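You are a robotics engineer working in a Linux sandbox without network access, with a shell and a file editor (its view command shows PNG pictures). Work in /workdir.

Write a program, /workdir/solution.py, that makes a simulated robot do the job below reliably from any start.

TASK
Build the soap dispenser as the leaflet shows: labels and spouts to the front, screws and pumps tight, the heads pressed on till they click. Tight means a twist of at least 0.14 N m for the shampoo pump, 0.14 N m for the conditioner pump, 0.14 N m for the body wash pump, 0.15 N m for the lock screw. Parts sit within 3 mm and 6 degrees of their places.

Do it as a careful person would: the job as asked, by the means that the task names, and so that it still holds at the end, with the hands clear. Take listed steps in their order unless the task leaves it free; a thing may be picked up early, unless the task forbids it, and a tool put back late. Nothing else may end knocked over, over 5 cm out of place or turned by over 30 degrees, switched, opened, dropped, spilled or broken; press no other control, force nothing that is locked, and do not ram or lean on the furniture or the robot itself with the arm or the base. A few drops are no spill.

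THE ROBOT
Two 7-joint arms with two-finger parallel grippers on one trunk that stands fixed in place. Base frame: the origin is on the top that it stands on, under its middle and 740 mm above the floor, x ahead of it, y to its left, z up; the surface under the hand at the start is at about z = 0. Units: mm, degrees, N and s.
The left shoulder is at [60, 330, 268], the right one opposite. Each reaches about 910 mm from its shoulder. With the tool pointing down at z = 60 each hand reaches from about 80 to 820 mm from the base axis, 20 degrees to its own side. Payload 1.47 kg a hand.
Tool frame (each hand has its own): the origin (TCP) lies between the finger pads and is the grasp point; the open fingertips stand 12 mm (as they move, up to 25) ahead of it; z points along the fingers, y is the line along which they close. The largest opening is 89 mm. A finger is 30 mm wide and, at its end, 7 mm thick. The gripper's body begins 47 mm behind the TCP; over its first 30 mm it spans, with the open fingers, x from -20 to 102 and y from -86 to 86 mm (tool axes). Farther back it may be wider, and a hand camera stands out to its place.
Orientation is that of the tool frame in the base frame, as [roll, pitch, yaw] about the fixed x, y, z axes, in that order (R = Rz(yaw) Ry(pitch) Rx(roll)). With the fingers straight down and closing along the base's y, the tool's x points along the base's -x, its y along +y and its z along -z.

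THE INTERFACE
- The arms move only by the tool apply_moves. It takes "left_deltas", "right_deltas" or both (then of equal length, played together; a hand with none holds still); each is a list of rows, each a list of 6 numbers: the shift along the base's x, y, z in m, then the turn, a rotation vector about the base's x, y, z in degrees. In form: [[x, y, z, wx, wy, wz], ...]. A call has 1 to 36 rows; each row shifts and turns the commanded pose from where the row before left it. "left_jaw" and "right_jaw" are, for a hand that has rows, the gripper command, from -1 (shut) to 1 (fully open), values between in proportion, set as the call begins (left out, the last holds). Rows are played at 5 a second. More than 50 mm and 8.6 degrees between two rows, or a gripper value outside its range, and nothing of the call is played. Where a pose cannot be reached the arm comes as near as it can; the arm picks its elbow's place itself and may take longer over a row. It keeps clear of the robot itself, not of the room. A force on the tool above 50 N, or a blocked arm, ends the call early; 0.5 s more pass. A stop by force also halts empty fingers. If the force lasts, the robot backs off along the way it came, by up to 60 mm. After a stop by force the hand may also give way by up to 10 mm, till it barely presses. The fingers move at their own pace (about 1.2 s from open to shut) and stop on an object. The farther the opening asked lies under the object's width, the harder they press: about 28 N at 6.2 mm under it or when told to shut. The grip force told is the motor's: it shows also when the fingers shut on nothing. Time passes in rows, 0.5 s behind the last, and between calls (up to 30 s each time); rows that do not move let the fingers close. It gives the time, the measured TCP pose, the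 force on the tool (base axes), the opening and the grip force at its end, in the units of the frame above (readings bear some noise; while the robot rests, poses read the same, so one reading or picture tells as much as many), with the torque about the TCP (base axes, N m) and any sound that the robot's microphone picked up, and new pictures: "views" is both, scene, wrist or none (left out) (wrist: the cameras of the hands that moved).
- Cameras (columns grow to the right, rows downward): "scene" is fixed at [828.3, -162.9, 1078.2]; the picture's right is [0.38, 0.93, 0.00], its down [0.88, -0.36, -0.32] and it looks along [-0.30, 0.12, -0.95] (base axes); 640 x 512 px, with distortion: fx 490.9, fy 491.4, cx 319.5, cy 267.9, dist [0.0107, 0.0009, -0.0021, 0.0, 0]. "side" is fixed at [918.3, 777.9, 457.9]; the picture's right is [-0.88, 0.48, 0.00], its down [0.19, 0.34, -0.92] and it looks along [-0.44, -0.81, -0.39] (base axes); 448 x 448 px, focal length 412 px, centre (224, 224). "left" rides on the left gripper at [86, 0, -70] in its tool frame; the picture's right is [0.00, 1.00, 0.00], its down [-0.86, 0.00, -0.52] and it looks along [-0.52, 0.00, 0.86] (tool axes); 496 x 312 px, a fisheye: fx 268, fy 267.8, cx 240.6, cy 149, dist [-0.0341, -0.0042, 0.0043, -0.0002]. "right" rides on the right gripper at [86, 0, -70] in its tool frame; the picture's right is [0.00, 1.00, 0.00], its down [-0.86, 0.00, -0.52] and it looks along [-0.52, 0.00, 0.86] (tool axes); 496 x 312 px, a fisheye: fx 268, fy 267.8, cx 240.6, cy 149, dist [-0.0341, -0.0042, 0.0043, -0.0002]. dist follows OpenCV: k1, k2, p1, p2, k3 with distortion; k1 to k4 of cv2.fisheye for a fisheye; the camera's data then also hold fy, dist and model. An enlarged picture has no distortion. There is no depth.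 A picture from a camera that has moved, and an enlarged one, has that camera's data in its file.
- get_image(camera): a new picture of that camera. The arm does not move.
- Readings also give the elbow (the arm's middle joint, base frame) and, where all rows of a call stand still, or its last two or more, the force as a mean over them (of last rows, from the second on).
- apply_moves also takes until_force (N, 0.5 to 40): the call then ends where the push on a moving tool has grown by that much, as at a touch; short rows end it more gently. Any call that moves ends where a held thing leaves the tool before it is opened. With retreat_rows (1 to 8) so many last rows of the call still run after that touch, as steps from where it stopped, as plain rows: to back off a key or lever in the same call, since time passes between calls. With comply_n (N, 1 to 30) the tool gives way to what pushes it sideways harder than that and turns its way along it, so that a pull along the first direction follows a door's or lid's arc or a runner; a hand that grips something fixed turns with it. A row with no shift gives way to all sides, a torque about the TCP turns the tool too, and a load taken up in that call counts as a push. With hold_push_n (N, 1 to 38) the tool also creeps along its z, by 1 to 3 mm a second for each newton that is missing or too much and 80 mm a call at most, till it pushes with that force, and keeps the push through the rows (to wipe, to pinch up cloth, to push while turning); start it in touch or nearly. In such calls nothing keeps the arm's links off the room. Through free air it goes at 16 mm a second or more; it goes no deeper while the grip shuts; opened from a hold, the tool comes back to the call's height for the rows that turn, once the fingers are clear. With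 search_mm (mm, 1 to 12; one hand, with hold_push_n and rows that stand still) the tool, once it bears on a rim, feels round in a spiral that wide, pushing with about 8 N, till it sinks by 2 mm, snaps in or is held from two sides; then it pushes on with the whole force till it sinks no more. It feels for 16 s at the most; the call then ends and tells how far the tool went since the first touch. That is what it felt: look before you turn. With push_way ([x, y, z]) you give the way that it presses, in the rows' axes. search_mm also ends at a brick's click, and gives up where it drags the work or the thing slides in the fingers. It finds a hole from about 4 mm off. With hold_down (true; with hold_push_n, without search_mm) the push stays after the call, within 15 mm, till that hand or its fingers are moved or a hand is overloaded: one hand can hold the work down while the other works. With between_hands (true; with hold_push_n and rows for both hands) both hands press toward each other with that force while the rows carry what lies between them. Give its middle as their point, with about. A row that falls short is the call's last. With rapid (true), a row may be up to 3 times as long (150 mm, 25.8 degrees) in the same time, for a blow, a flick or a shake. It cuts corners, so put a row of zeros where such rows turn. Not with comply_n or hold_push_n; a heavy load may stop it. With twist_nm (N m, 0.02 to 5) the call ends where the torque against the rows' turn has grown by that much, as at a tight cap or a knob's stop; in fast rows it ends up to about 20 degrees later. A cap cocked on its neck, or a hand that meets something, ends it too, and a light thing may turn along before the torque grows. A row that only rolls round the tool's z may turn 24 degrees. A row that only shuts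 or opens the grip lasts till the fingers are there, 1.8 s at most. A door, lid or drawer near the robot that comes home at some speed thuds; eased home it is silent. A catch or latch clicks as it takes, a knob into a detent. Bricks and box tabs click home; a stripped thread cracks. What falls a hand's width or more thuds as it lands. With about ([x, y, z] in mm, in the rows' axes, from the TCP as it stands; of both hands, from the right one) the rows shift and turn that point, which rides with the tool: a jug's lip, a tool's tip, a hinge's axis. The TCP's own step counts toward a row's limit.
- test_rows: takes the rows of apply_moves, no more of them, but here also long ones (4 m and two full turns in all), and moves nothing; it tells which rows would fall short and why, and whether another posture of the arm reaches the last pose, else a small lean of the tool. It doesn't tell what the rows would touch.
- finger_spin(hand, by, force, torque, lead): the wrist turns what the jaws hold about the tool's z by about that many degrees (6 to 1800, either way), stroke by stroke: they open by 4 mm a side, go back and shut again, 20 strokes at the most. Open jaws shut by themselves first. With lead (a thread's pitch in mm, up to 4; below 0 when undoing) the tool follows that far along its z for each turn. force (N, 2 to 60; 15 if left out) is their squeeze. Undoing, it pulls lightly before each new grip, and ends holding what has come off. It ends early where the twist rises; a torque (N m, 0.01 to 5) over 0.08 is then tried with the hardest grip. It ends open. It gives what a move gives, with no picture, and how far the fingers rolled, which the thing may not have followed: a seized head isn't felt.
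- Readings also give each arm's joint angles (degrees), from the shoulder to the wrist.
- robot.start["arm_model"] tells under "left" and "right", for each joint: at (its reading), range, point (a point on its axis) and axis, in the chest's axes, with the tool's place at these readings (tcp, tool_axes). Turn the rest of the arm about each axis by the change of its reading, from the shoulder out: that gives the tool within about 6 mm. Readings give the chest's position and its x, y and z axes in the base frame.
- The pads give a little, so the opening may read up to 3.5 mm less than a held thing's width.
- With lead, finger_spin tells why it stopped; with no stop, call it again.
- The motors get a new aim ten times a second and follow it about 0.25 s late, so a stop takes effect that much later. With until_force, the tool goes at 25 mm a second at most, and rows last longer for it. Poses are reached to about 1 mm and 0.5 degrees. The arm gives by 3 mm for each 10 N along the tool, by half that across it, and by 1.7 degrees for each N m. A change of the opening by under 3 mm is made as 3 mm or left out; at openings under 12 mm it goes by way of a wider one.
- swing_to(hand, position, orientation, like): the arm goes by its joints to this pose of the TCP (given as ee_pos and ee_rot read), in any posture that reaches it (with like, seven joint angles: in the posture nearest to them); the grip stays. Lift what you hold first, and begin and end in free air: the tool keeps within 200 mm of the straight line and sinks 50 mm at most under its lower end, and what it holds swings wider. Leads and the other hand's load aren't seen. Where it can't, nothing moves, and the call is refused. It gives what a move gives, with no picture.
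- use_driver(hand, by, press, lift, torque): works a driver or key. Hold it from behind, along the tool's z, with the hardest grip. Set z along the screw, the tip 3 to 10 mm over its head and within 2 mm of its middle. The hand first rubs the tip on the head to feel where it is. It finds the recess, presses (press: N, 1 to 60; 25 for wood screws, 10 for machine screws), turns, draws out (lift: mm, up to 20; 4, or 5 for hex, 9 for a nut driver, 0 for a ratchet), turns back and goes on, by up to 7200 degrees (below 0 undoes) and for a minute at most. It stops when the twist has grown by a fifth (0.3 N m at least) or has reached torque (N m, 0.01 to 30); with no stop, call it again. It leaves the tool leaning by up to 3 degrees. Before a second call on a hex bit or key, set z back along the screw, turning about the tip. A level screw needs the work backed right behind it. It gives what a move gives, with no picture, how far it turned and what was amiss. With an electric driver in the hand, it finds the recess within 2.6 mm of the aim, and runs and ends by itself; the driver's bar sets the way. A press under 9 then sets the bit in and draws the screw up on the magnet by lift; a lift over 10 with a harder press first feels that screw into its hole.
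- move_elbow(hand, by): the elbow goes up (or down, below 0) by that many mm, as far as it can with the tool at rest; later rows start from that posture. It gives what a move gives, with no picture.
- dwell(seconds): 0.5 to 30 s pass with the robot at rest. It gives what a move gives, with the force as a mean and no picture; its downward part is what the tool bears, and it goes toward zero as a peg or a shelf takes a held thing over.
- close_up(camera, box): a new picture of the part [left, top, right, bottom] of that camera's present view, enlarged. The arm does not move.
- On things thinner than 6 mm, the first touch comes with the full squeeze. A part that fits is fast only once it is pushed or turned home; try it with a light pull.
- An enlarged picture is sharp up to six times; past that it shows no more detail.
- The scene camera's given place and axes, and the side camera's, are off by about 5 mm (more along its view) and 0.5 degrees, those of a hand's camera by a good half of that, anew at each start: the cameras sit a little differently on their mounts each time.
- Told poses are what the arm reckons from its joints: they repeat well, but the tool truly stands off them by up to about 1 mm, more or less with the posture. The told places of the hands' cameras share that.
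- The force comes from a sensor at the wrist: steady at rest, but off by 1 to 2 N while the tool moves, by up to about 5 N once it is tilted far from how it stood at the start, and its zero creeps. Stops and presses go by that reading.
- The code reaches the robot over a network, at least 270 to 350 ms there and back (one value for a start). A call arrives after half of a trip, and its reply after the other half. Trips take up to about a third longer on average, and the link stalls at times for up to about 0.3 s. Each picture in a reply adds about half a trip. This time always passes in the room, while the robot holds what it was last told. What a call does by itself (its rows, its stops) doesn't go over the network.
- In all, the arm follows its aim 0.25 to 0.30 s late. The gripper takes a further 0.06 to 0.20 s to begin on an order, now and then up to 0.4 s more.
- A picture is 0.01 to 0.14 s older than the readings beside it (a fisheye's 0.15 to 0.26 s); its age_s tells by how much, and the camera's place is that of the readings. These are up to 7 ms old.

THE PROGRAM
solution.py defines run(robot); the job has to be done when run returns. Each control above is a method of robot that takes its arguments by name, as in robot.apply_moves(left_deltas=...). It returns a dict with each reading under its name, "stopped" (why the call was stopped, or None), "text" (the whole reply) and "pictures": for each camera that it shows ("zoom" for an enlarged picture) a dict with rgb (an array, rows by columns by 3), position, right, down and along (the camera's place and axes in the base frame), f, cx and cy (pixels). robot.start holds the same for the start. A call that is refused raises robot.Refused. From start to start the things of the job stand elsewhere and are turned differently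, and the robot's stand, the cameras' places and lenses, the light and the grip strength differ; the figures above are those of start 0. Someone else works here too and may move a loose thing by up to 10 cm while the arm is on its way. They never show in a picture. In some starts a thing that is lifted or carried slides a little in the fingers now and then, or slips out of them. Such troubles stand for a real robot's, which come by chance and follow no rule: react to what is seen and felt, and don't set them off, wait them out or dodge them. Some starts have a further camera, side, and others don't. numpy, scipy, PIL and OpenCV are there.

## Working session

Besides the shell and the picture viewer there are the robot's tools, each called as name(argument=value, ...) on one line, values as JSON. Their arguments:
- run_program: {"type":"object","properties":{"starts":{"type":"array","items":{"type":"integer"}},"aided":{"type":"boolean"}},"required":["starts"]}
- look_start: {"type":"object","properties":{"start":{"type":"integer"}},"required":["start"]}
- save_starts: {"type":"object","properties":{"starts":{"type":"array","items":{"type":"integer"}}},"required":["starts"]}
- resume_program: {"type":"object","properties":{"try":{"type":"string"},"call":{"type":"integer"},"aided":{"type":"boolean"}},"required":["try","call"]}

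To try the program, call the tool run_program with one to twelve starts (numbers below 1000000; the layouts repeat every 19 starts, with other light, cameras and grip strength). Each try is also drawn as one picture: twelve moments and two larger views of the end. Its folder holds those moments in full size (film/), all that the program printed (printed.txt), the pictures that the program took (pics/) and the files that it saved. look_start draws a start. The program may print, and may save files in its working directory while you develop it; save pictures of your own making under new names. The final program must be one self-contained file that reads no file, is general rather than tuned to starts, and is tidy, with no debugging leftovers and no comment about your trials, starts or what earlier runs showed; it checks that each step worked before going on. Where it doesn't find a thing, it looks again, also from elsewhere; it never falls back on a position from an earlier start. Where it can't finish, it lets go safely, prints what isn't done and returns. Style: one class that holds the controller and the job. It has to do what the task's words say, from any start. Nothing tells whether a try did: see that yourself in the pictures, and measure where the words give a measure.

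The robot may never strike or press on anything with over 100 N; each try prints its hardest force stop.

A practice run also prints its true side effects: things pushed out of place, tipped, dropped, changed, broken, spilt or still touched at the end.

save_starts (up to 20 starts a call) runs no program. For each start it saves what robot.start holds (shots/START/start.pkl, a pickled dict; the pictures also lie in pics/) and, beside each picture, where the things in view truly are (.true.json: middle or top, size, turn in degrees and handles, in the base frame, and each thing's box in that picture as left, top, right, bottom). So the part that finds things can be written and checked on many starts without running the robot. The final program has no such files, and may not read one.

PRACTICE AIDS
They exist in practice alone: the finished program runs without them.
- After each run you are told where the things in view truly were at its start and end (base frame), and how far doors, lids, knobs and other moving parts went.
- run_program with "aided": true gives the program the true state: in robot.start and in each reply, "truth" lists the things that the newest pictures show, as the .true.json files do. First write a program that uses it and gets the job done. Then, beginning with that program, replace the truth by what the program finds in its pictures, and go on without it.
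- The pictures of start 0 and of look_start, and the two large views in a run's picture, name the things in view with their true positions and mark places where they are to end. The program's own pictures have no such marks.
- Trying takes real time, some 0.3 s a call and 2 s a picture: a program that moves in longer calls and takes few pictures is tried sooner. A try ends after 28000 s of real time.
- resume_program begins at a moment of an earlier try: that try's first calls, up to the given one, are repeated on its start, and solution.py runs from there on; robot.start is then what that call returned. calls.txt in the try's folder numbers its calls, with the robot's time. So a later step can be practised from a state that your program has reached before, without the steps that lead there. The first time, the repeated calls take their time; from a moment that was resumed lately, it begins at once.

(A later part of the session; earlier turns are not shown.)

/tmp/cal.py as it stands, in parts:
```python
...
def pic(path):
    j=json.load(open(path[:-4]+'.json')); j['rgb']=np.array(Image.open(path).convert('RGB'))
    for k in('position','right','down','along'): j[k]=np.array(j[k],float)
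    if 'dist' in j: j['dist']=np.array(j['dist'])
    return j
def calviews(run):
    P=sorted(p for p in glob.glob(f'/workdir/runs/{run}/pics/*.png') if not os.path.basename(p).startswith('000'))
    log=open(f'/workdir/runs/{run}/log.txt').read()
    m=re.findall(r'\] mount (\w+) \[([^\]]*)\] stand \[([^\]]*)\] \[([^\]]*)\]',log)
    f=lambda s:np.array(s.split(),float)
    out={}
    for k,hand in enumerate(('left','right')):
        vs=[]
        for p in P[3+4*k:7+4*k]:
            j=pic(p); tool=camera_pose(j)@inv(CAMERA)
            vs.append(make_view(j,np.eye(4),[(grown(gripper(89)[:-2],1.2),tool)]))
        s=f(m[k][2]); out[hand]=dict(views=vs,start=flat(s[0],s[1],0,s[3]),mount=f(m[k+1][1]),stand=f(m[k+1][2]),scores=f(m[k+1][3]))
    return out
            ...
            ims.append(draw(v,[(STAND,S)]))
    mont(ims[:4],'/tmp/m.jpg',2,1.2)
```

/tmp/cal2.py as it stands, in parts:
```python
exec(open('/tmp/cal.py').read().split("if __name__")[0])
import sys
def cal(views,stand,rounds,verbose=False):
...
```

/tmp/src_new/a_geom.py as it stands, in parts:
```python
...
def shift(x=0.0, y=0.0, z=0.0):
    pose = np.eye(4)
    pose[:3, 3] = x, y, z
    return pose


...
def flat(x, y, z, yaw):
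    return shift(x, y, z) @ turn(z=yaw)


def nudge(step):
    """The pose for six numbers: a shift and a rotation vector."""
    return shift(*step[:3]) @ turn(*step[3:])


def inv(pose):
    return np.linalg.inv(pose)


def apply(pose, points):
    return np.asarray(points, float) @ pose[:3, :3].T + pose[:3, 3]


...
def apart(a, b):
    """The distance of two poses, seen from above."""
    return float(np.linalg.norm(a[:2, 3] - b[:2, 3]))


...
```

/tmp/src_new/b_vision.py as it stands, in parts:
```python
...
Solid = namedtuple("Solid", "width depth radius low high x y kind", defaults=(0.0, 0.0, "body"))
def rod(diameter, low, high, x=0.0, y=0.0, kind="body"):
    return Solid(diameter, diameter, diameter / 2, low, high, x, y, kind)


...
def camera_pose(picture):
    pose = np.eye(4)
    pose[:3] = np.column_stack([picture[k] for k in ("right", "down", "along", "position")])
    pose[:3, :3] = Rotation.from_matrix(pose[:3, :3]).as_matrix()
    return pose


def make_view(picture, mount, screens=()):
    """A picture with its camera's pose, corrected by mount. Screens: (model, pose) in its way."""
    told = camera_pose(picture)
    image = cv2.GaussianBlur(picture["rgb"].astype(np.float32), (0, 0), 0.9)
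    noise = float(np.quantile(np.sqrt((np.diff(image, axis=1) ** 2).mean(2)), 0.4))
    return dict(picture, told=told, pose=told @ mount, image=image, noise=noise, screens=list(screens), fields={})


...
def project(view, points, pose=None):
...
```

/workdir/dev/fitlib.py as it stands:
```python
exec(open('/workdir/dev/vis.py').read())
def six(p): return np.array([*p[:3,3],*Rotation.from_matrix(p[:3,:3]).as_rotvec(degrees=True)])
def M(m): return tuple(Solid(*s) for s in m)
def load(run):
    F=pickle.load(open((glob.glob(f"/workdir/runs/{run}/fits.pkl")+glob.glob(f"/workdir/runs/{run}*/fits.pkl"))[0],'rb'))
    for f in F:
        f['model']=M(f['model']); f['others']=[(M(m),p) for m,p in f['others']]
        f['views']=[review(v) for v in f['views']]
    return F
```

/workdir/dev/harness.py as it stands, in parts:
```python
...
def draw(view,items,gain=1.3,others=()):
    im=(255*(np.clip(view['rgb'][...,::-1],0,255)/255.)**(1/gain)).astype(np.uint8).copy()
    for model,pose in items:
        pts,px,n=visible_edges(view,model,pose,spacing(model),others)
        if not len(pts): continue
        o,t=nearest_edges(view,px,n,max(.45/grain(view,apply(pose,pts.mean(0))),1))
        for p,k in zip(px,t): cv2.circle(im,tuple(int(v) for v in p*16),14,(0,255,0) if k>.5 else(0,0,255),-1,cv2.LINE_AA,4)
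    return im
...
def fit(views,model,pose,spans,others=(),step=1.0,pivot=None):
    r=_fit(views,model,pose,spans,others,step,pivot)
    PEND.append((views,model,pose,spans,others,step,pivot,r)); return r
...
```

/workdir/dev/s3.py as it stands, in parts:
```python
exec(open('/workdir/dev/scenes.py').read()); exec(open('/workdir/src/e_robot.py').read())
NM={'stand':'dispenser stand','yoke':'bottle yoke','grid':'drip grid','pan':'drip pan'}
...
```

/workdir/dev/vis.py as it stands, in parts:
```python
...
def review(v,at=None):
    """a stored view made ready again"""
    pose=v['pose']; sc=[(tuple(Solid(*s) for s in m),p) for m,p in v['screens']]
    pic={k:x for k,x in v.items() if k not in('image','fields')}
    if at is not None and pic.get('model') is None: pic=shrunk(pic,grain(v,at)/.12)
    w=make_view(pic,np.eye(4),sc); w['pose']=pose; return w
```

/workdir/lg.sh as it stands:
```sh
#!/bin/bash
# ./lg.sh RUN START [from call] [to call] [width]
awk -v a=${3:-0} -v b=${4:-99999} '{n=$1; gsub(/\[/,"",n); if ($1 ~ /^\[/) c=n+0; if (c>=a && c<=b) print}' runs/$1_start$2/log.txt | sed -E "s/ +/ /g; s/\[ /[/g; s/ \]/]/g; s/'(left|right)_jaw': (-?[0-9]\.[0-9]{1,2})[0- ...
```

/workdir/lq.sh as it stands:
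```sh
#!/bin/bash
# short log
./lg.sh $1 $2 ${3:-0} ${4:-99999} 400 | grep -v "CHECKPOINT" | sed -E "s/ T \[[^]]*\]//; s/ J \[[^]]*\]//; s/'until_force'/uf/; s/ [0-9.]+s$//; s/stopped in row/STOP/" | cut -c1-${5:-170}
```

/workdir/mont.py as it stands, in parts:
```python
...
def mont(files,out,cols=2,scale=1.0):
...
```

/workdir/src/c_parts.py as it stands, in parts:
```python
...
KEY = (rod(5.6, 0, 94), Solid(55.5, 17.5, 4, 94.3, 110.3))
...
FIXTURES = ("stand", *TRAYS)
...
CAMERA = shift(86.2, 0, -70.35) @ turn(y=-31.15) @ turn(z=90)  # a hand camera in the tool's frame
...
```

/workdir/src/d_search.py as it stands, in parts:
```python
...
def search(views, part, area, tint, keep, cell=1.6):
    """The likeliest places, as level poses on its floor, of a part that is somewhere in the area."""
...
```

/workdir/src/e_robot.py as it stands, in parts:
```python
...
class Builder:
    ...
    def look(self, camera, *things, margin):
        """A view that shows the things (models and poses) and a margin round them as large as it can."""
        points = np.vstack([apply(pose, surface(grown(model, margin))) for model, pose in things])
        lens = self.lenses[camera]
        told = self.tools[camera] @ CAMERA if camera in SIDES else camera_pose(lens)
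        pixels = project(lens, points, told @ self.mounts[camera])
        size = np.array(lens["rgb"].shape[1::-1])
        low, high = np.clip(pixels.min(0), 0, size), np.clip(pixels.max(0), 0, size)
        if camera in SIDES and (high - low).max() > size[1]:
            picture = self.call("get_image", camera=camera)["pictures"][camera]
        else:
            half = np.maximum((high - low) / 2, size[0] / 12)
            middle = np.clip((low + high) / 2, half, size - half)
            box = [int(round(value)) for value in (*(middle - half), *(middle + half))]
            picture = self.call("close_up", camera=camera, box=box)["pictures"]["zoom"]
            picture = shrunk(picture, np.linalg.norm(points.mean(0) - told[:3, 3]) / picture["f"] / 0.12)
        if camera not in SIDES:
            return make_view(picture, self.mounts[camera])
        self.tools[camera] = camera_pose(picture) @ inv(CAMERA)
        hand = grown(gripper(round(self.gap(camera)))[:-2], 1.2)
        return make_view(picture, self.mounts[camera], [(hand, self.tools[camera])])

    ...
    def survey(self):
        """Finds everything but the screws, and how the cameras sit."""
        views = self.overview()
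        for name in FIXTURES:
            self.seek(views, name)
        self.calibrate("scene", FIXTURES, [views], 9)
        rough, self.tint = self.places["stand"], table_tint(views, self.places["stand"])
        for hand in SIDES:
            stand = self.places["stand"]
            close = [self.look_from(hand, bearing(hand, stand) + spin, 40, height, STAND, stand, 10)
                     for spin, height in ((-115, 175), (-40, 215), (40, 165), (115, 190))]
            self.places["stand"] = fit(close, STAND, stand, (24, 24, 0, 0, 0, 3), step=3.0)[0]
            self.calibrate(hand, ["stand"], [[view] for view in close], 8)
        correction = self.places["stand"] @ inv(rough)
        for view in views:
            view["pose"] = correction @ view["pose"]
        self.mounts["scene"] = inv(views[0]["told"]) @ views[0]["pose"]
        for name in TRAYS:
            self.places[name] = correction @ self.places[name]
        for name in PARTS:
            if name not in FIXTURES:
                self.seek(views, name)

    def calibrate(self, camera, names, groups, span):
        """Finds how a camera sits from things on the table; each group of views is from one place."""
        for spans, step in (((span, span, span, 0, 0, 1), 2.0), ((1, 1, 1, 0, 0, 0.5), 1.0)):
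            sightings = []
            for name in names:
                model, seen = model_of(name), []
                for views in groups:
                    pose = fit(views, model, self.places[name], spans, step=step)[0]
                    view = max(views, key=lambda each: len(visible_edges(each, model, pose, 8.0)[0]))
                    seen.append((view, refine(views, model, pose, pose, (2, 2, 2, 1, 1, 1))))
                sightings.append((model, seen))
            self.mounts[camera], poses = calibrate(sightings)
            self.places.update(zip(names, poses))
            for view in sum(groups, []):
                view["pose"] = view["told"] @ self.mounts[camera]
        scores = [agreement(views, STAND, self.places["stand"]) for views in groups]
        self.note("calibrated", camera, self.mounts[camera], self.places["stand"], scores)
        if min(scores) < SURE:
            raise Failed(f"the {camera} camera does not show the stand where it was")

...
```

```bash
cd /workdir && python3 - <<'EOF'
s=open('/workdir/src/e_robot.py').read()
s=s.replace('''for spans, step in (((span, span, span, 0, 0, 1), 2.0), ((1, 1, 1, 0, 0, 0.5), 1.0)):''','''for spans, step in ((widest, 2.0), ((4, 4, 4, 0, 0, 1), 1.0), ((2, 2, 2, 0, 0, 0.5), 1.0)):''')
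s=s.replace("def calibrate(self, camera, names, groups, span):","def calibrate(self, camera, names, groups, widest):")
s=s.replace('self.calibrate("scene", FIXTURES, [views], 9)','self.calibrate("scene", FIXTURES, [views], (9, 9, 9, 0, 0, 1))')
s=s.replace('[[view] for view in close], 8)','[[view] for view in close], (13, 13, 9, 0, 0, 3))')
open('/workdir/src/e_robot.py','w').write(s)
EOF
./lq.sh 021 180 86 119 140 | grep -v "find [bgo][a-z]* [ph]\|find [ykps]"; ./lq.sh 021 180 159 175 140 | grep -v "find [bgo][a-z]* [ph]\|find [ykps]"
```

```text
86 l 2 t275 [453.9 -184.3 158.9] y-89 l0.1 F [0.3 -0.3 0.7] gap 56.4 0.0 
87 l 14 {uf: 6} t279 [453.3 -184.7 93.9] y-89 l0.1 F [-0.2 0.1 0.2] gap 56.4 0.1 
88 l 4 {uf: 3} t280 [453.5 -184.8 90.6] y-89 l0.1 F [0.1 0.1 0.] gap 56.4 0.0 
89 TRUE shampoo flask [454.0, -185.0, 67.0] 92.0 tilt 0
89 l 3 {jaw -1.0} t282 [453.6 -184.9 91.] y-89 l0.1 F [0.2 0. 0.2] gap 46.5 27.5 
90 TRUE shampoo flask [454.0, -185.0, 88.0] 92.0 tilt 0
90 l 4 {uf: 7} t284 [453.6 -185.1 111.4] y-89 l0.1 F [-0.2 0.2 -0.4] gap 46.5 26.9 
91 TRUE shampoo flask [456.0, -209.0, 70.0] 89.0 tilt 22
91 TRUE body wash flask [456.0, -270.0, 67.0] 91.0 tilt 0
91 l 15 t286 [477.1 -158.4 226.1] y-79 l0.3 F [0.1 -0.3 -0.1] gap 5.7 1.6 STOP 5 ( 
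91 TEXT STOP 5 (left hand): the held thing left the tool; the commanded pose is now the measured one
91 FAILED the orange flask the orange flask slipped out of the fingers
93 r dwell {'seconds': 0.5} t288 [330.1 -540.5 330.1] y-38 l0.3 F [-0.1 0.2 -0.4] gap 14.1 0.0 
93 TEXT 
94 l 3 {jaw -0.68} t289 [477. -158.6 226.] y-79 l0.4 F [0.2 -0.3 -0.1] gap 14.1 0.0 
95 l 5 {uf: 8} t291 [476.7 -158.4 250.4] y-79 l0.3 F [-0.2 0. -0.1] gap 14.1 0.1 
96 l 22 t297 [330.8 541.5 330.7] y38 l0.2 F [-0.3 0. 0.4] gap 14.1 0.1 
97 l 3 t298 [330.1 539.3 330.2] y38 l0.3 F [0.1 -0.1 0.2] gap 14.1 0.0 
100 find flask tray [535.78 -266.57 0. -88.12 0.] [0.69 0.69 0.69 0.46]
100 find green flask [459.66 -353.28 4. 2.27 0.] [0.82 0.82 0.5 0.49]
100 find blue flask [456.92 -268.48 4. 0.9 0.] [0.73 0.73 0.41 0.34]
100 find orange flask [457.02 -229.48 4. 6.5 0.] [0.44 0.43 0.32 0.28]
100 find orange flask [456.97 -229.22 4. 6.85 0.] [0.42 0.39 0.32 0.29]
100 find orange flask [440.65 -126.96 25.56 -92.04 88.35] [0.54 0.39 0.34 0.33]
101 r 13 t333 [470.8 -209.4 165.6] y-34 l0.2 F [-0.1 0. -0.4] gap 14.1 0.0 
103 r 17 t338 [449.6 -156.2 125.7] y77 l0.4 F [-0.2 -0.5 -0.3] gap 14.1 0.1 
104 examined [436.79 -240.98 36.15 164.2 86.74] 0.3
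104 fit16 examined [437.3 -240.92 36.34 165.16 86.92] d [-5.97 7.94 -8.7 1.44 -5.14 0.07] score 0.29
104 FAILED the orange flask the orange flask is not where it should be
106 r dwell {'seconds': 0.5} t351 [449.7 -156.2 125.8] y77 l0.4 F [-0.1 -0.3 -0.4] gap 14.1 0.1 
106 TEXT 
107 r 6 {uf: 8} t353 [450.1 -155.9 151.6] y77 l0.3 F [-0.2 0.2 -0.5] gap 14.1 0.0 
108 r 18 t358 [330.4 -540.6 330.] y-38 l0.1 F [0.1 0.4 -0.4] gap 14.1 0.1 
111 find flask tray [535.82 -266.52 0. -88.12 0.] [0.69 0.69 0.69 0.46]
111 find green flask [459.66 -353.32 4. 1.13 0.] [0.83 0.82 0.51 0.48]
111 find blue flask [456.92 -268.47 4. 0.9 0.] [0.73 0.73 0.41 0.32]
111 find orange flask [457.03 -229.42 4. 6.48 0.] [0.45 0.43 0.31 0.29]
111 find orange flask [457. -229.18 4. 6.87 0.] [0.41 0.39 0.28 0.25]
111 find orange flask [438.64 -128.72 19.57 -88.23 81.85] [0.56 0.55 0.39 0.35]
112 r 13 t392 [471.3 -209. 165.1] y-34 l0.2 F [0. 0. -0.4] gap 14.1 0.1 
114 r 17 t397 [449.7 -156.2 132.1] y76 l0.0 F [0. 0.2 -0.7] gap 14.1 0.1 
115 examined [424.36 -143.46 2.51 -85.11 76.82] 0.35
115 fit17 examined [424.41 -143.27 2.41 -84.84 76.9] d [18.98 -15.07 11. -3.02 -4.97 0.46] score 0.34
115 FAILED the orange flask the orange flask is not where it should be
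117 r dwell {'seconds': 0.5} t413 [449.8 -156.2 132.2] y76 l0.0 F [-0.1 0.2 -0.7] gap 14.1 0.0 
117 TEXT 
118 r 5 {uf: 8} t415 [450.2 -156. 156.6] y76 l0.1 F [-0.3 0. -0.9] gap 14.1 0.1 
119 r 17 t419 [329.5 -539.8 328.9] y-38 l0.3 F [0.1 -0.1 -0.9] gap 14.1 0.1 
119 STEP the green flask t419
159 fit31 blue flask [496.87 41.6 9.74 152.33 0.] d [-0.15 1.12 -0.26 0. 0. -0.71] score 0.86
159 seated blue flask 0.86 [-0.15 1.12 -0.26 0. 0. -0.71]
159 STEP the orange flask t526
160 r move_elbow {'by': 100} t529 [496.3 40.5 142.4] y-27 l0.4 F [0.3 0.2 -0.2] gap 56.4 0.1 
161 r 19 t533 [330. -540.2 329.3] y-38 l0.2 F [-0.1 0.3 -0.1] gap 56.4 0.0 
164 find flask tray [535.87 -266.46 0. 91.87 0.] [0.81 0.81 0.81 0.81]
164 find orange flask [432.31 344.84 4. 0.78 0.] [0.29 0.29 0.25 0.24]
164 find orange flask [434.86 343.81 4. 11.16 0.] [0.28 0.26 0.25 0.24]
164 find orange flask [457.36 -194.03 30.89 90.44 94.41] [0.75 0.56 0.54 0.5]
165 r 11 t568 [482.2 -280.9 161.6] y-43 l0.1 F [0.1 -0.3 -0.7] gap 56.4 0.1 
167 r 17 t573 [469.2 -224.9 127.5] y67 l0.2 F [0.4 -0.2 -0.3] gap 56.4 0.1 
168 examined [455.5 -193.03 27.36 48.98 90.12] 0.61
168 fit32 examined [455.44 -193.24 27.09 162.98 90.06] d [3.85 -1.93 -0.46 -1.83 -4.35 -0.16] score 0.66
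168 PLAN orange flask right w46 take 3.5 lean 45 wound 83 cost 23.5 ASIDE [469.76 -261.41 4. 180. 0.]
169 r 13 {jaw 0.25} t593 [456.6 -276.6 99.7] y91 l45.3 F [-0.2 0. -0.4] gap 56.4 0.0 
170 fit33 orange flask [455.41 -192.92 27.36 48.97 90.12] d [0. -0.09 -0.11 0.01 -0. 0.] score 0.70
171 r 2 t594 [456.6 -275.3 81.7] y91 l45.5 F [-0.4 -0.2 -0.4] gap 56.4 0.1 
172 r 9 {uf: 6} t597 [457. -275.8 45.2] y91 l45.5 F [-0.5 0.1 -0.9] gap 56.4 0.0 
173 r 5 {uf: 3} t599 [456.7 -275.8 42.] y91 l45.5 F [-0.3 -0.4 -0.5] gap 56.4 0.0 
174 TRUE shampoo flask [457.0, -257.0, 27.0] -133.0 tilt 90
174 r 3 {jaw -1.0} t601 [456.7 -275.9 42.] y91 l45.5 F [-0.1 -0.3 -0.4] gap 45.9 27.1 
175 TRUE shampoo flask [457.0, -257.0, 47.0] 115.0 tilt 90
175 r 4 {uf: 7} t603 [456.9 -275.9 62.3] y91 l45.5 F [-0.5 0.2 -1.3] gap 45.9 26.9 
```

```bash
cd /workdir && ./lq.sh 021 187 399 500 130 | grep "stroke\|tip \|fit\|LOCK\|FAILED\|TRUE screw" | cut -c1-130; ./lq.sh 021 187 407 426 130 | grep -v TEXT;  ./lg.sh 021 187 409 417 220 | grep twist
```

```text
400 fit71 stand [535.8 49.21 0. -105.15 0.] d [-0.42 0.93 0. 0. 0. -0.13] score 0.69
403 fit72 second screw [582.15 144.25 103. -15.15 0.] d [0.09 -0.06 -0. 0. 0. -0.] score 0.87
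405 tip +1.2 +0.2 c1.37
405 fit73 second screw [582.48 144.33 103. -15.15 0.] d [0.29 0.17 -0. 0. 0. -0.] score 0.91
407 tip -0.2 +0.0 c1.06
407 fit74 second screw [582.51 144.14 103. -15.15 0.] d [0.08 -0.17 -0. 0. 0. -0.] score 0.90
412 stroke (0.0, 0.0, 0) True 0.1
417 stroke (-1.0, 0.0, 0) True -1.7
422 stroke (1.0, 0.0, 0) True 0.3
427 stroke (-0.5, 0.87, 0) True 0.1
432 stroke (-0.5, -0.87, 0) True 0.1
437 stroke (0.5, 0.87, 0) True 0.4
442 stroke (0.5, -0.87, 0) True 0.6
447 stroke (-2.0, 0.0, 0) False -3.1
452 stroke (-1.5, 0.87, 0) False -3.1
457 stroke (-1.5, -0.87, 0) False -3.2
462 stroke (1.5, 0.87, 0) True 0.6
467 stroke (1.5, -0.87, 0) True 1.0
467 FAILED tightening the screws the key does not turn the second screw tight
470 LOCK first screw [([527.0, -55.0, 115.0], 5.0), ([582.0, 146.0, 115.0], 30.0)]
472 fit75 stand [534.78 48.78 0. -104.81 0.] d [0.68 -0.88 0. 0. 0. 0.34] score 0.70
475 fit76 first screw [526.87 -56.43 103. -104.81 0.] d [-0.36 -0.35 0. 0. 0. 0.] score 0.84
477 tip -1.0 -0.2 c0.98
477 fit77 first screw [526.95 -56.66 103. -104.81 0.] d [0.19 0.14 0. 0. 0. 0.] score 0.90
482 stroke (0.0, 0.0, 0) True 1.0
487 stroke (-1.0, 0.0, 0) True 1.2
487 LOCKED [([527.0, -55.0, 115.0], -4.0), ([582.0, 146.0, 115.0], 30.0)]
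487 LOCK second screw [([527.0, -55.0, 115.0], -4.0), ([582.0, 146.0, 115.0], 30.0)]
489 fit78 stand [535.91 49.66 0. -105.14 0.] d [-1.14 0.87 0. 0. 0. -0.34] score 0.71
492 fit79 second screw [582.3 144.29 103. -15.14 0.] d [-0.21 -0.38 0. 0. 0. -0.] score 0.85
494 tip +0.4 +0.2 c1.18
494 fit80 second screw [582.39 144.45 103. -15.14 0.] d [0.05 0.19 -0. 0. 0. -0.] score 0.91
499 stroke (0.0, 0.0, 0) True 1.2
499 LOCKED [([527.0, -55.0, 115.0], -4.0), ([582.0, 146.0, 115.0], 29.0)]
407 TRUE hex key [582.0, 145.0, 182.0] 19.0 tilt 0
407 tip -0.2 +0.0 c1.06
407 fit74 second screw [582.51 144.14 103. -15.15 0.] d [0.08 -0.17 -0. 0. 0. -0.] score 0.90
408 l 3 t1050 [582.4 144.1 236.] y18 l0.3 F [0.5 -1. 0.4] gap 17.8 27.4 
409 l 10 {uf: 3} t1051 [582.7 144. 235.6] y18 l0.3 F [0.3 -1. 0.6] gap 17.8 27.8 STOP 4 ( 
410 l 4 t1053 [582.2 144.2 235.6] y18 l0.3 F [0.3 -0.8 5.2] gap 17.8 28.1 
411 TRUE hex key [582.0, 146.0, 179.0] -41.0 tilt 0
411 l 21 {'twist_nm': 0.24} t1057 [581.7 144.4 232.9] y-41 l0.3 F [1.1 -0.2 1.6] gap 17.8 28.1 STOP 16 
412 TRUE hex key [581.0, 146.0, 183.0] -36.0 tilt 0
412 l 3 t1059 [581.7 144.6 236.1] y-36 l0.4 F [0.5 -0.7 -0.2] gap 17.8 27.7 
412 stroke (0.0, 0.0, 0) True 0.1
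413 TRUE hex key [582.0, 145.0, 182.0] 18.0 tilt 0
413 l 9 t1062 [581.7 143.8 235.7] y18 l0.2 F [0.4 -0.3 0.2] gap 17.8 27.7 
414 l 10 {uf: 3} t1063 [582.3 144. 235.2] y18 l0.2 F [0.4 -0.1 1.] gap 17.8 27.2 STOP 4 ( 
415 TRUE hex key [581.0, 145.0, 182.0] 18.0 tilt 1
415 l 4 t1065 [581.8 143.9 235.2] y18 l0.5 F [0.1 0.5 6.1] gap 17.8 27.6 
416 TRUE hex key [582.0, 145.0, 181.0] 14.0 tilt 1
416 l 21 {'twist_nm': 0.24} t1066 [582. 144. 234.7] y14 l0.3 F [0.3 -0.6 -0.1] gap 17.8 27.6 STOP 3 ( 
417 TRUE hex key [582.0, 145.0, 183.0] 19.0 tilt 1
417 l 2 t1067 [582. 144.2 236.5] y18 l0.3 F [0.1 -0.8 0.] gap 17.8 27.8 
417 stroke (-1.0, 0.0, 0) True -1.7
418 TRUE hex key [583.0, 146.0, 183.0] 18.0 tilt 0
418 l 3 t1069 [583.6 144.7 236.6] y18 l0.1 F [0.1 -0.6 -0.4] gap 17.8 28.1 
419 TRUE hex key [583.0, 146.0, 182.0] 18.0 tilt 0
419 l 10 {uf: 3} t1070 [583.3 144.5 235.2] y18 l0.1 F [-0.1 -0.7 0.1] gap 17.8 27.6 STOP 4 ( 
420 TRUE hex key [582.0, 146.0, 179.0] 18.0 tilt 0
420 l 4 t1072 [582.5 144.6 232.7] y18 l0.1 F [0.1 -0.9 2.2] gap 17.8 27.8 
421 l 21 {'twist_nm': 0.24} t1074 [582. 144.7 232.7] y10 l0.3 F [0.8 -1.2 1.2] gap 17.8 27.7 STOP 4 ( 
422 TRUE hex key [582.0, 146.0, 183.0] 15.0 tilt 0
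422 l 3 t1075 [582.1 144.9 236.] y15 l0.3 F [0.1 -0.5 -0.7] gap 17.8 27.7 
422 stroke (1.0, 0.0, 0) True 0.3
423 TRUE hex key [581.0, 146.0, 182.0] 18.0 tilt 0
423 l 3 t1077 [582.1 144.6 235.6] y18 l0.3 F [0. -1. 0.2] gap 17.8 27.8 
424 TRUE hex key [582.0, 146.0, 179.0] 18.0 tilt 0
424 l 10 {uf: 3} t1079 [582.4 144.5 233.] y18 l0.2 F [0.8 -1.6 0.4] gap 17.8 27.5 STOP 7 ( 
425 TRUE hex key [581.0, 146.0, 179.0] 18.0 tilt 1
425 l 4 t1080 [581.6 144.9 233.] y18 l0.5 F [1.2 -2.2 5.4] gap 17.8 28.2 
426 TRUE hex key [582.0, 146.0, 179.0] 7.0 tilt 0
426 l 21 {'twist_nm': 0.24} t1082 [582.1 145.1 232.9] y7 l0.3 F [0.5 -1.1 1.1] gap 17.8 27.9 STOP 5 ( 
411 l 21 {'twist_nm': 0.24} t1057 [581.7 144.4 232.9] y-41 l0.3 F [1.1 -0.2 1.6] T [0.13 -0.04 0.03] gap 17.8 28.1 J [15, 16, 5, 96, -2, 68, -20] stopped in row 16 
416 l 21 {'twist_nm': 0.24} t1066 [582. 144. 234.7] y14 l0.3 F [0.3 -0.6 -0.1] T [0.16 -0.02 0.05] gap 17.8 27.6 J [20, 16, 0, 96, 0, 68, 33] stopped in row 3 ( 
```

```bash
cd /workdir && cat /tmp/c0.txt | wc -l; grep CHANGED /tmp/c0.txt; cat > /tmp/key1.py <<'EOF'
exec(open('/workdir/dev/fitlib.py').read())
import re
D=[]
for s in (173,177,178,179,180,181,184,185,186,187,188,189):
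    run=f'021_start{s}'; F=pickle.load(open(f'/workdir/runs/{run}/fits.pkl','rb'))
    log=open(f'/workdir/runs/{run}/log.txt').read()
    T=[(int(m[0]),np.array(m[1].split(','),float),float(m[2]),float(m[3])) for m in re.findall(r'\[(\d+) \d+\]\s+TRUE hex key \[([^\]]*)\] (\S+) tilt (\S+)',log)]
    for k,f in enumerate(F):
        if f['others'] and M(f['others'][-1][0])==KEY and len(f['views'])==1 and f['others'][-1][1][2,3]>100:
            v=f['views'][0]; key=f['others'][-1][1]; t=[x for x in T if x[0]<=f['call']][-1]
            D.append(dict(run=s,k=k,tag=f['tag'],view=v,key=key,truth=t,others=f['others'][:-1],call=f['call']))
pickle.dump(D,open('/tmp/keyviews.pkl','wb')); print(len(D))
for d in D:
    if d['tag']=='stand': print(d['run'],d['k'],d['call'],'est centre',apply(d['key'],[0,0,55.5]),'truth',d['truth'][1:])
EOF
OMP_NUM_THREADS=1 python3 /tmp/key1.py
```

```text
3
80
173 76 391 est centre [577.7   53.77 216.69] truth (array([577.,  53., 218.]), 10.0, 0.0)
173 79 403 est centre [384.11 -24.2  217.33] truth (array([384., -24., 218.]), -10.0, 1.0)
177 68 366 est centre [ 553.81 -105.29  217.68] truth (array([ 554., -105.,  218.]), -3.0, 0.0)
177 71 378 est centre [482.05  89.37 216.84] truth (array([483.,  90., 218.]), 9.0, 1.0)
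178 68 383 est centre [607.07 -14.4  217.06] truth (array([606., -15., 217.]), 6.0, 0.0)
178 71 395 est centre [416.91 -96.66 216.67] truth (array([416., -97., 217.]), -12.0, 1.0)
179 76 400 est centre [558.01 -20.38 216.68] truth (array([558., -21., 218.]), 3.0, 0.0)
179 79 412 est centre [388.07  99.03 216.91] truth (array([388.,  99., 218.]), 3.0, 1.0)
180 77 423 est centre [643.54 -33.89 217.21] truth (array([644., -34., 216.]), 6.0, 1.0)
180 80 435 est centre [458.74  60.61 216.88] truth (array([459.,  61., 216.]), 4.0, 0.0)
181 68 350 est centre [ 590.57 -182.97  217.05] truth (array([ 590., -183.,  218.]), 174.0, 0.0)
181 71 362 est centre [563.36  24.99 216.93] truth (array([563.,  25., 218.]), -174.0, 0.0)
184 68 359 est centre [645.22   2.83 216.76] truth (array([645.,   3., 218.]), 9.0, 0.0)
184 71 371 est centre [481.43 129.87 216.7 ] truth (array([482., 130., 218.]), 12.0, 0.0)
185 76 394 est centre [506.01  33.5  216.32] truth (array([507.,  34., 217.]), 5.0, 0.0)
185 79 411 est centre [322.34 -65.79 216.42] truth (array([323., -66., 218.]), -18.0, 0.0)
186 74 386 est centre [ 598.1  -181.    216.75] truth (array([ 598., -181.,  217.]), 174.0, 0.0)
186 77 398 est centre [430.85 -59.09 216.75] truth (array([430., -59., 217.]), 171.0, 1.0)
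187 68 388 est centre [527.08 -56.65 216.72] truth (array([527., -55., 217.]), -1.0, 0.0)
187 71 400 est centre [580.69 144.17 217.25] truth (array([581., 145., 216.]), 18.0, 1.0)
187 75 472 est centre [527.52 -56.63 216.88] truth (array([527., -55., 215.]), -1.0, 0.0)
187 78 489 est centre [580.96 143.98 217.04] truth (array([581., 145., 216.]), 18.0, 1.0)
188 94 683 est centre [521.69 -27.99 216.43] truth (array([520., -28., 218.]), 0.0, 0.0)
188 97 695 est centre [594.89 169.48 215.9 ] truth (array([594., 169., 218.]), 21.0, 1.0)
189 76 394 est centre [637.09 -51.68 217.03] truth (array([640., -50., 207.]), -175.0, 6.0)
189 78 411 est centre [636.17 -51.05 217.  ] truth (array([639., -50., 207.]), -175.0, 6.0)
189 80 425 est centre [637.57 -51.76 216.42] truth (array([641., -51., 207.]), -175.0, 6.0)
```

```bash
cd /workdir && cat /tmp/c0.txt | wc -l; pgrep -f cal2.py; cat > /tmp/key2.py <<'EOF'
exec(open('/workdir/dev/fitlib.py').read())
D=pickle.load(open('/tmp/keyviews.pkl','rb'))
for d in D: d['view']=review(d['view']); d['others']=[(M(m),p) for m,p in d['others']]
S=[d for d in D if d['tag']=='stand']
ims=[]
for d in [S[i] for i in(0,2,8,10,16,19,22,24)]:
    v=d['view']; im=draw(v,[(KEY,d['key'])],gain=1.8,scale=2); px=project(v,apply(d['key'],[[0,0,80]]))[0]*2
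    x,y=int(px[0]),int(px[1]); im=cv2.copyMakeBorder(im,300,300,300,300,0)[y+300-210:y+300+230,x+300-110:x+300+110].copy(); cv2.putText(im,f"{d['run']} {v['rgb'].shape[:2]}",(3,14),0,.5,(0,255,255),1); ims.append(im)
mont(ims,'/tmp/m.jpg',8,1)
EOF
OMP_NUM_THREADS=1 python3 /tmp/key2.py
```

```text
5
15092
15094
```

View /tmp/m.jpg

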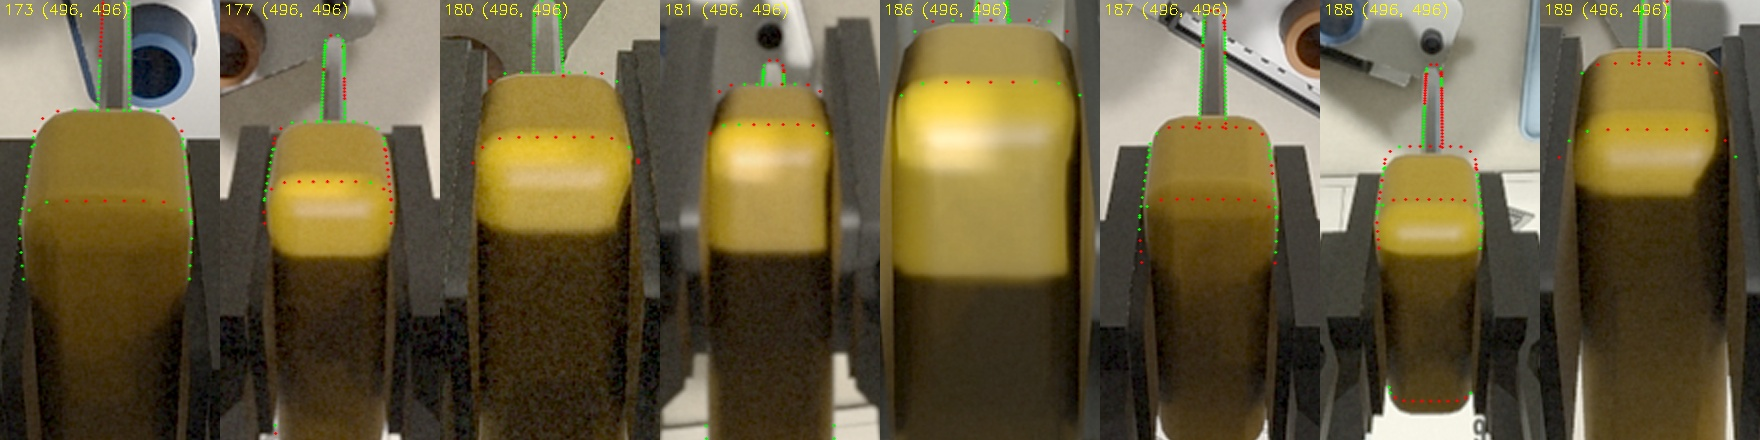

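```bash
cd /workdir && pkill -f cal2.py; grep -h "\] stroke" runs/021_start*/log.txt | sed 's/.*stroke//' | grep -v "(-\?[12]\|(-\?0.5" | tr '\n' ';'; echo; grep "\] slid" runs/021_start*/log.txt | cut -c10-100 | grep -v start188; cat > /tmp/key3.py <<'EOF'
exec(open('/tmp/cal.py').read().split("if __name__")[0])
def picsof(run):
    P=sorted((p for p in glob.glob(f'/workdir/runs/{run}/pics/*.png') if not os.path.basename(p).startswith('000')),key=lambda p:int(os.path.basename(p).split('_')[0]))
    C=[int(l.split()[0]) for l in open(f'/workdir/runs/{run}/calls.txt') if 'close_up' in l or 'get_image' in l]
    return dict(zip(C,P))
D=pickle.load(open('/tmp/keyviews.pkl','rb')); out=[]
for s in (173,177,178,179,180,181,184,185,186,187,188,189):
    run=f'021_start{s}'; log=open(f'/workdir/runs/{run}/log.txt').read(); P=picsof(run)
    m=re.search(r'\[(\d+) \d+\] STEP putting back',log)
    if not m: continue
    mount=nudge(np.array(re.search(r'\] mount left \[([^\]]*)\]',log)[1].split(),float))
    c=min(k for k in P if k>int(m[1])); j=pic(P[c]); v=make_view(j,mount)
    d=[d for d in D if d['run']==s][-1]; grip=inv(d['view']['told']@inv(CAMERA))@d['key']
    key=camera_pose(j)@inv(CAMERA)@grip
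    o=np.array(re.findall(r'fit\d+ key \[([^\]]*)\]',log)[-1].split(),float)
    out.append((s,v,key,flat(o[0],o[1],0,o[3])))
pickle.dump(out,open('/tmp/holder.pkl','wb'))
ims=[]
for s,v,key,o in out:
    im=draw(v,[],gain=1.3,scale=3); px=project(v,key[None,:3,3])[0]*3; x,y=int(px[0]),int(px[1])
    cv2.circle(im,(x,y),2,(0,0,255),-1)
    im=cv2.copyMakeBorder(im,300,300,300,300,0)[y+300-130:y+300+130,x+300-130:x+300+130].copy(); cv2.putText(im,f"{s}",(3,14),0,.5,(0,255,255),1); ims.append(im)
mont(ims,'/tmp/m.jpg',6,1)
EOF
OMP_NUM_THREADS=1 python3 /tmp/key3.py
```

```text
 (0.0, 0.0, 0) True 3.4; (0.0, 0.0, 0) True 3.5; (0.0, 0.0, 0) True 3.1; (0.0, 0.0, 0) False -0.5; (0.0, 0.0, 0) True 2.5; (0.0, 0.0, 0) True 2.8; (0.0, 0.0, 0) True 3.5; (0.0, 0.0, 0) True 3.5; (0.0, 0.0, 0) True 1.8; (0.0, 0.0, 0) True 1.8; (0.0, 0.0, 0) True 3.4; (0.0, 0.0, 0) True 3.4; (0.0, 0.0, 0) True 3.3; (0.0, 0.0, 0) True 3.5; (0.0, 0.0, 0) False -0.4; (0.0, 0.0, 0) False -0.2; (0.0, 0.0, 0) True 3.0; (0.0, 0.0, 0) True 2.8; (0.0, 0.0, 0) True 3.5; (0.0, 0.0, 0) True 0.1; (0.0, 0.0, 0) True 1.0; (0.0, 0.0, 0) True 1.2; (0.0, 0.0, 0) True 3.7; (0.0, 0.0, 0) True 4.0;
start178/log.txt:[39 953] slid pan [-0.05 -0.07 -4.23 -0.02  0.49 -0.03] 0.4690503673714206
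start178/log.txt:[57 1107] slid grid [-0.62 -0.36 -5.03 -0.07  0.25 -0.32] 0.43275650377282
start178/log.txt:[108 1524] slid green flask [ 2.81  0.37 -1.05  0.24 -2.4  -0.06] 0.631358
start180/log.txt:[133 1911] slid green flask [-2.27  0.02 -2.74 -0.09  1.88  0.01] 0.743680
start180/log.txt:[177 2695] slid orange flask [ 1.53  0.04 -0.13  0.03 -0.62 -0.01] 0.70902
start181/log.txt:[34 828] slid pan [ 0.01 -0.05 -6.36  0.    0.74  0.01] 0.5339652862644216
start181/log.txt:[136 1736] slid yoke [ 1.03  0.53  1.47  0.01 -0.54  0.18] 0.5182772732663
start181/log.txt:[139 1776] slid yoke [-0.95  0.23 -1.4   0.01  0.63  0.18] 0.7306567692284
start184/log.txt:[67 1186] slid grid [-0.62 -0.25 -4.2  -0.07 -0.42 -0.1 ] 0.52502701458122
start184/log.txt:[136 1739] slid blue flask [ 2.36 -0.59 -0.63 -0.22 -1.35 -0.08] 0.7615158
start186/log.txt:[53 1014] slid grid [-0.41  0.22 -2.92  0.03 -0.07  0.12] 0.60232138741761
start186/log.txt:[78 1246] slid orange flask [ 1.39 -0.11 -5.1  -0.06 -0.96 -0.01] 0.675986
start187/log.txt:[100 1483] slid green flask [ 0.5   0.02 -2.05 -0.01 -0.42 -0.  ] 0.681125
start187/log.txt:[517 7059] slid orange pump [-2.89  0.01 -1.14  0.01  0.79  0.  ] 0.720155
start187/log.txt:[681 10020] slid green head [ 1.23  0.09  1.65 -0.74  2.96 -0.22] 0.661900
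start189/log.txt:[35 833] slid pan [ 0.01 -0.01 -5.39  0.    0.1  -0.06] 0.5051427456340882
start189/log.txt:[80 1246] slid orange flask [ 2.52 -0.42 -0.71 -0.11 -0.96 -0.08] 0.683938
```

View /tmp/m.jpg

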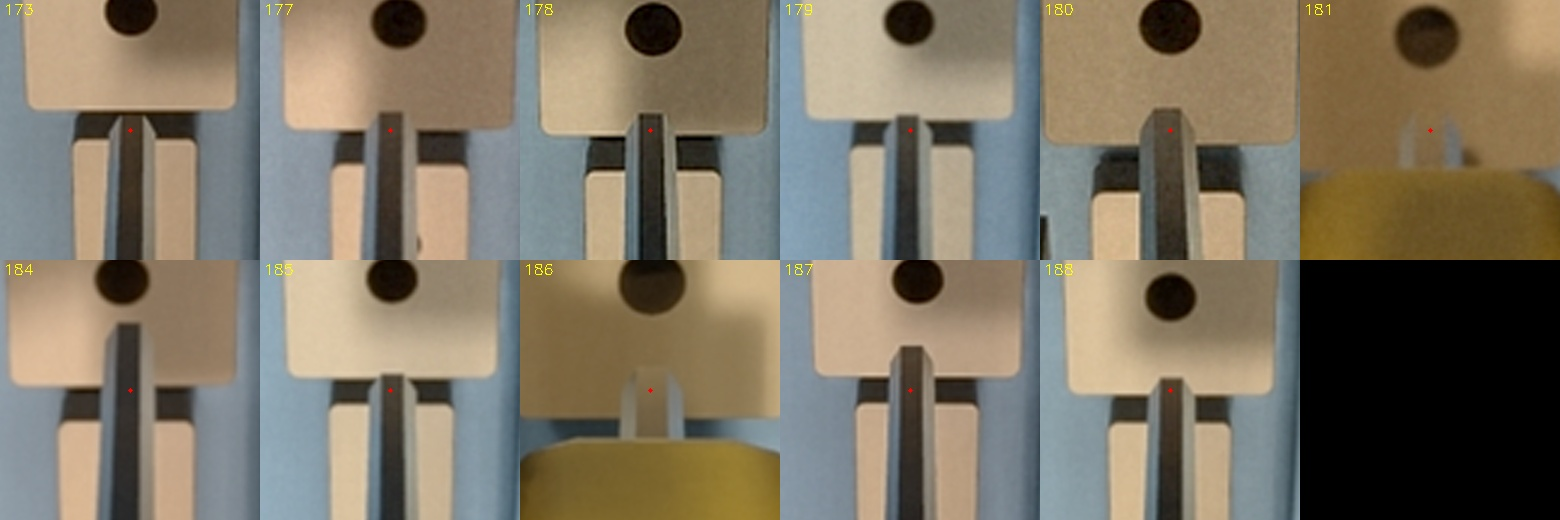

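```bash
cd /workdir && cat > /tmp/key4.py <<'EOF'
exec(open('/workdir/dev/fitlib.py').read())
H=pickle.load(open('/tmp/holder.pkl','rb'))
build=lambda w,d,h:(Solid(w,w,2,0,h),rod(d,h,h,kind='mark'))
for d in (7,7.4,7.8,8.2):
  out=[]
  for s,v,key,o in H:
    o=shift(z=4)@o; m=build(31.7,d,40); R=[fit([v],m,o@shift(*e),(6,6,0,0,0,1),[(KEY,key)]) for e in((0,0),(4,0),(-4,1))]
    out.append((*six(inv(o)@R[0][0])[[0,1,5]],R[0][1],max(apart(R[0][0],r[0]) for r in R)))
  print(d,np.mean(out,0))
  if d==7.8: print(np.array(out))
EOF
OMP_NUM_THREADS=1 python3 /tmp/key4.py; grep -h "short key" runs/021_start*/log.txt | grep -v " 4[0-9]\.[0-9]$" | cut -c1-60 | tr '\n' ';'
```

```text
7 [-0.29 -0.07  0.01  0.92  0.  ]
7.4 [-0.28 -0.06  0.02  0.92  0.  ]
7.8 [-0.29 -0.06  0.02  0.93  0.  ]
[[ 0.08  0.03 -0.11  0.94  0.  ]
 [-0.37 -0.19  0.1   0.93  0.  ]
 [-0.11 -0.32  0.29  0.93  0.  ]
 [-0.5  -0.26 -0.17  0.93  0.  ]
 [-0.77  0.09  0.    0.92  0.  ]
 [-0.16  0.24  0.2   0.9   0.  ]
 [-0.31 -0.1   0.08  0.92  0.  ]
 [-0.44 -0.08  0.01  0.93  0.  ]
 [ 0.27  0.   -0.01  0.94  0.  ]
 [-0.71 -0.09 -0.08  0.91  0.  ]
 [-0.16 -0.02 -0.15  0.93  0.  ]]
8.2 [-0.3  -0.07  0.01  0.91  0.  ]
[419 5548] short key [0. 0.] 1.6;[399 5295] short key [0. 0.] 2.1;[413 5588] short key [0. 0.] 2.5;[428 5845] short key [0. 0.] 1.7;[451 6132] short key [0. 0.] 3.4;[378 5022] short key [0. 0.] 1.5;[432 6011] short key [0. 0.] 1.6;[414 5557] short key [0. 0.] 2.4;[505 6944] short key [0. 0.] 10.5;[711 7680] short key [0. 0.] 1.4;
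```

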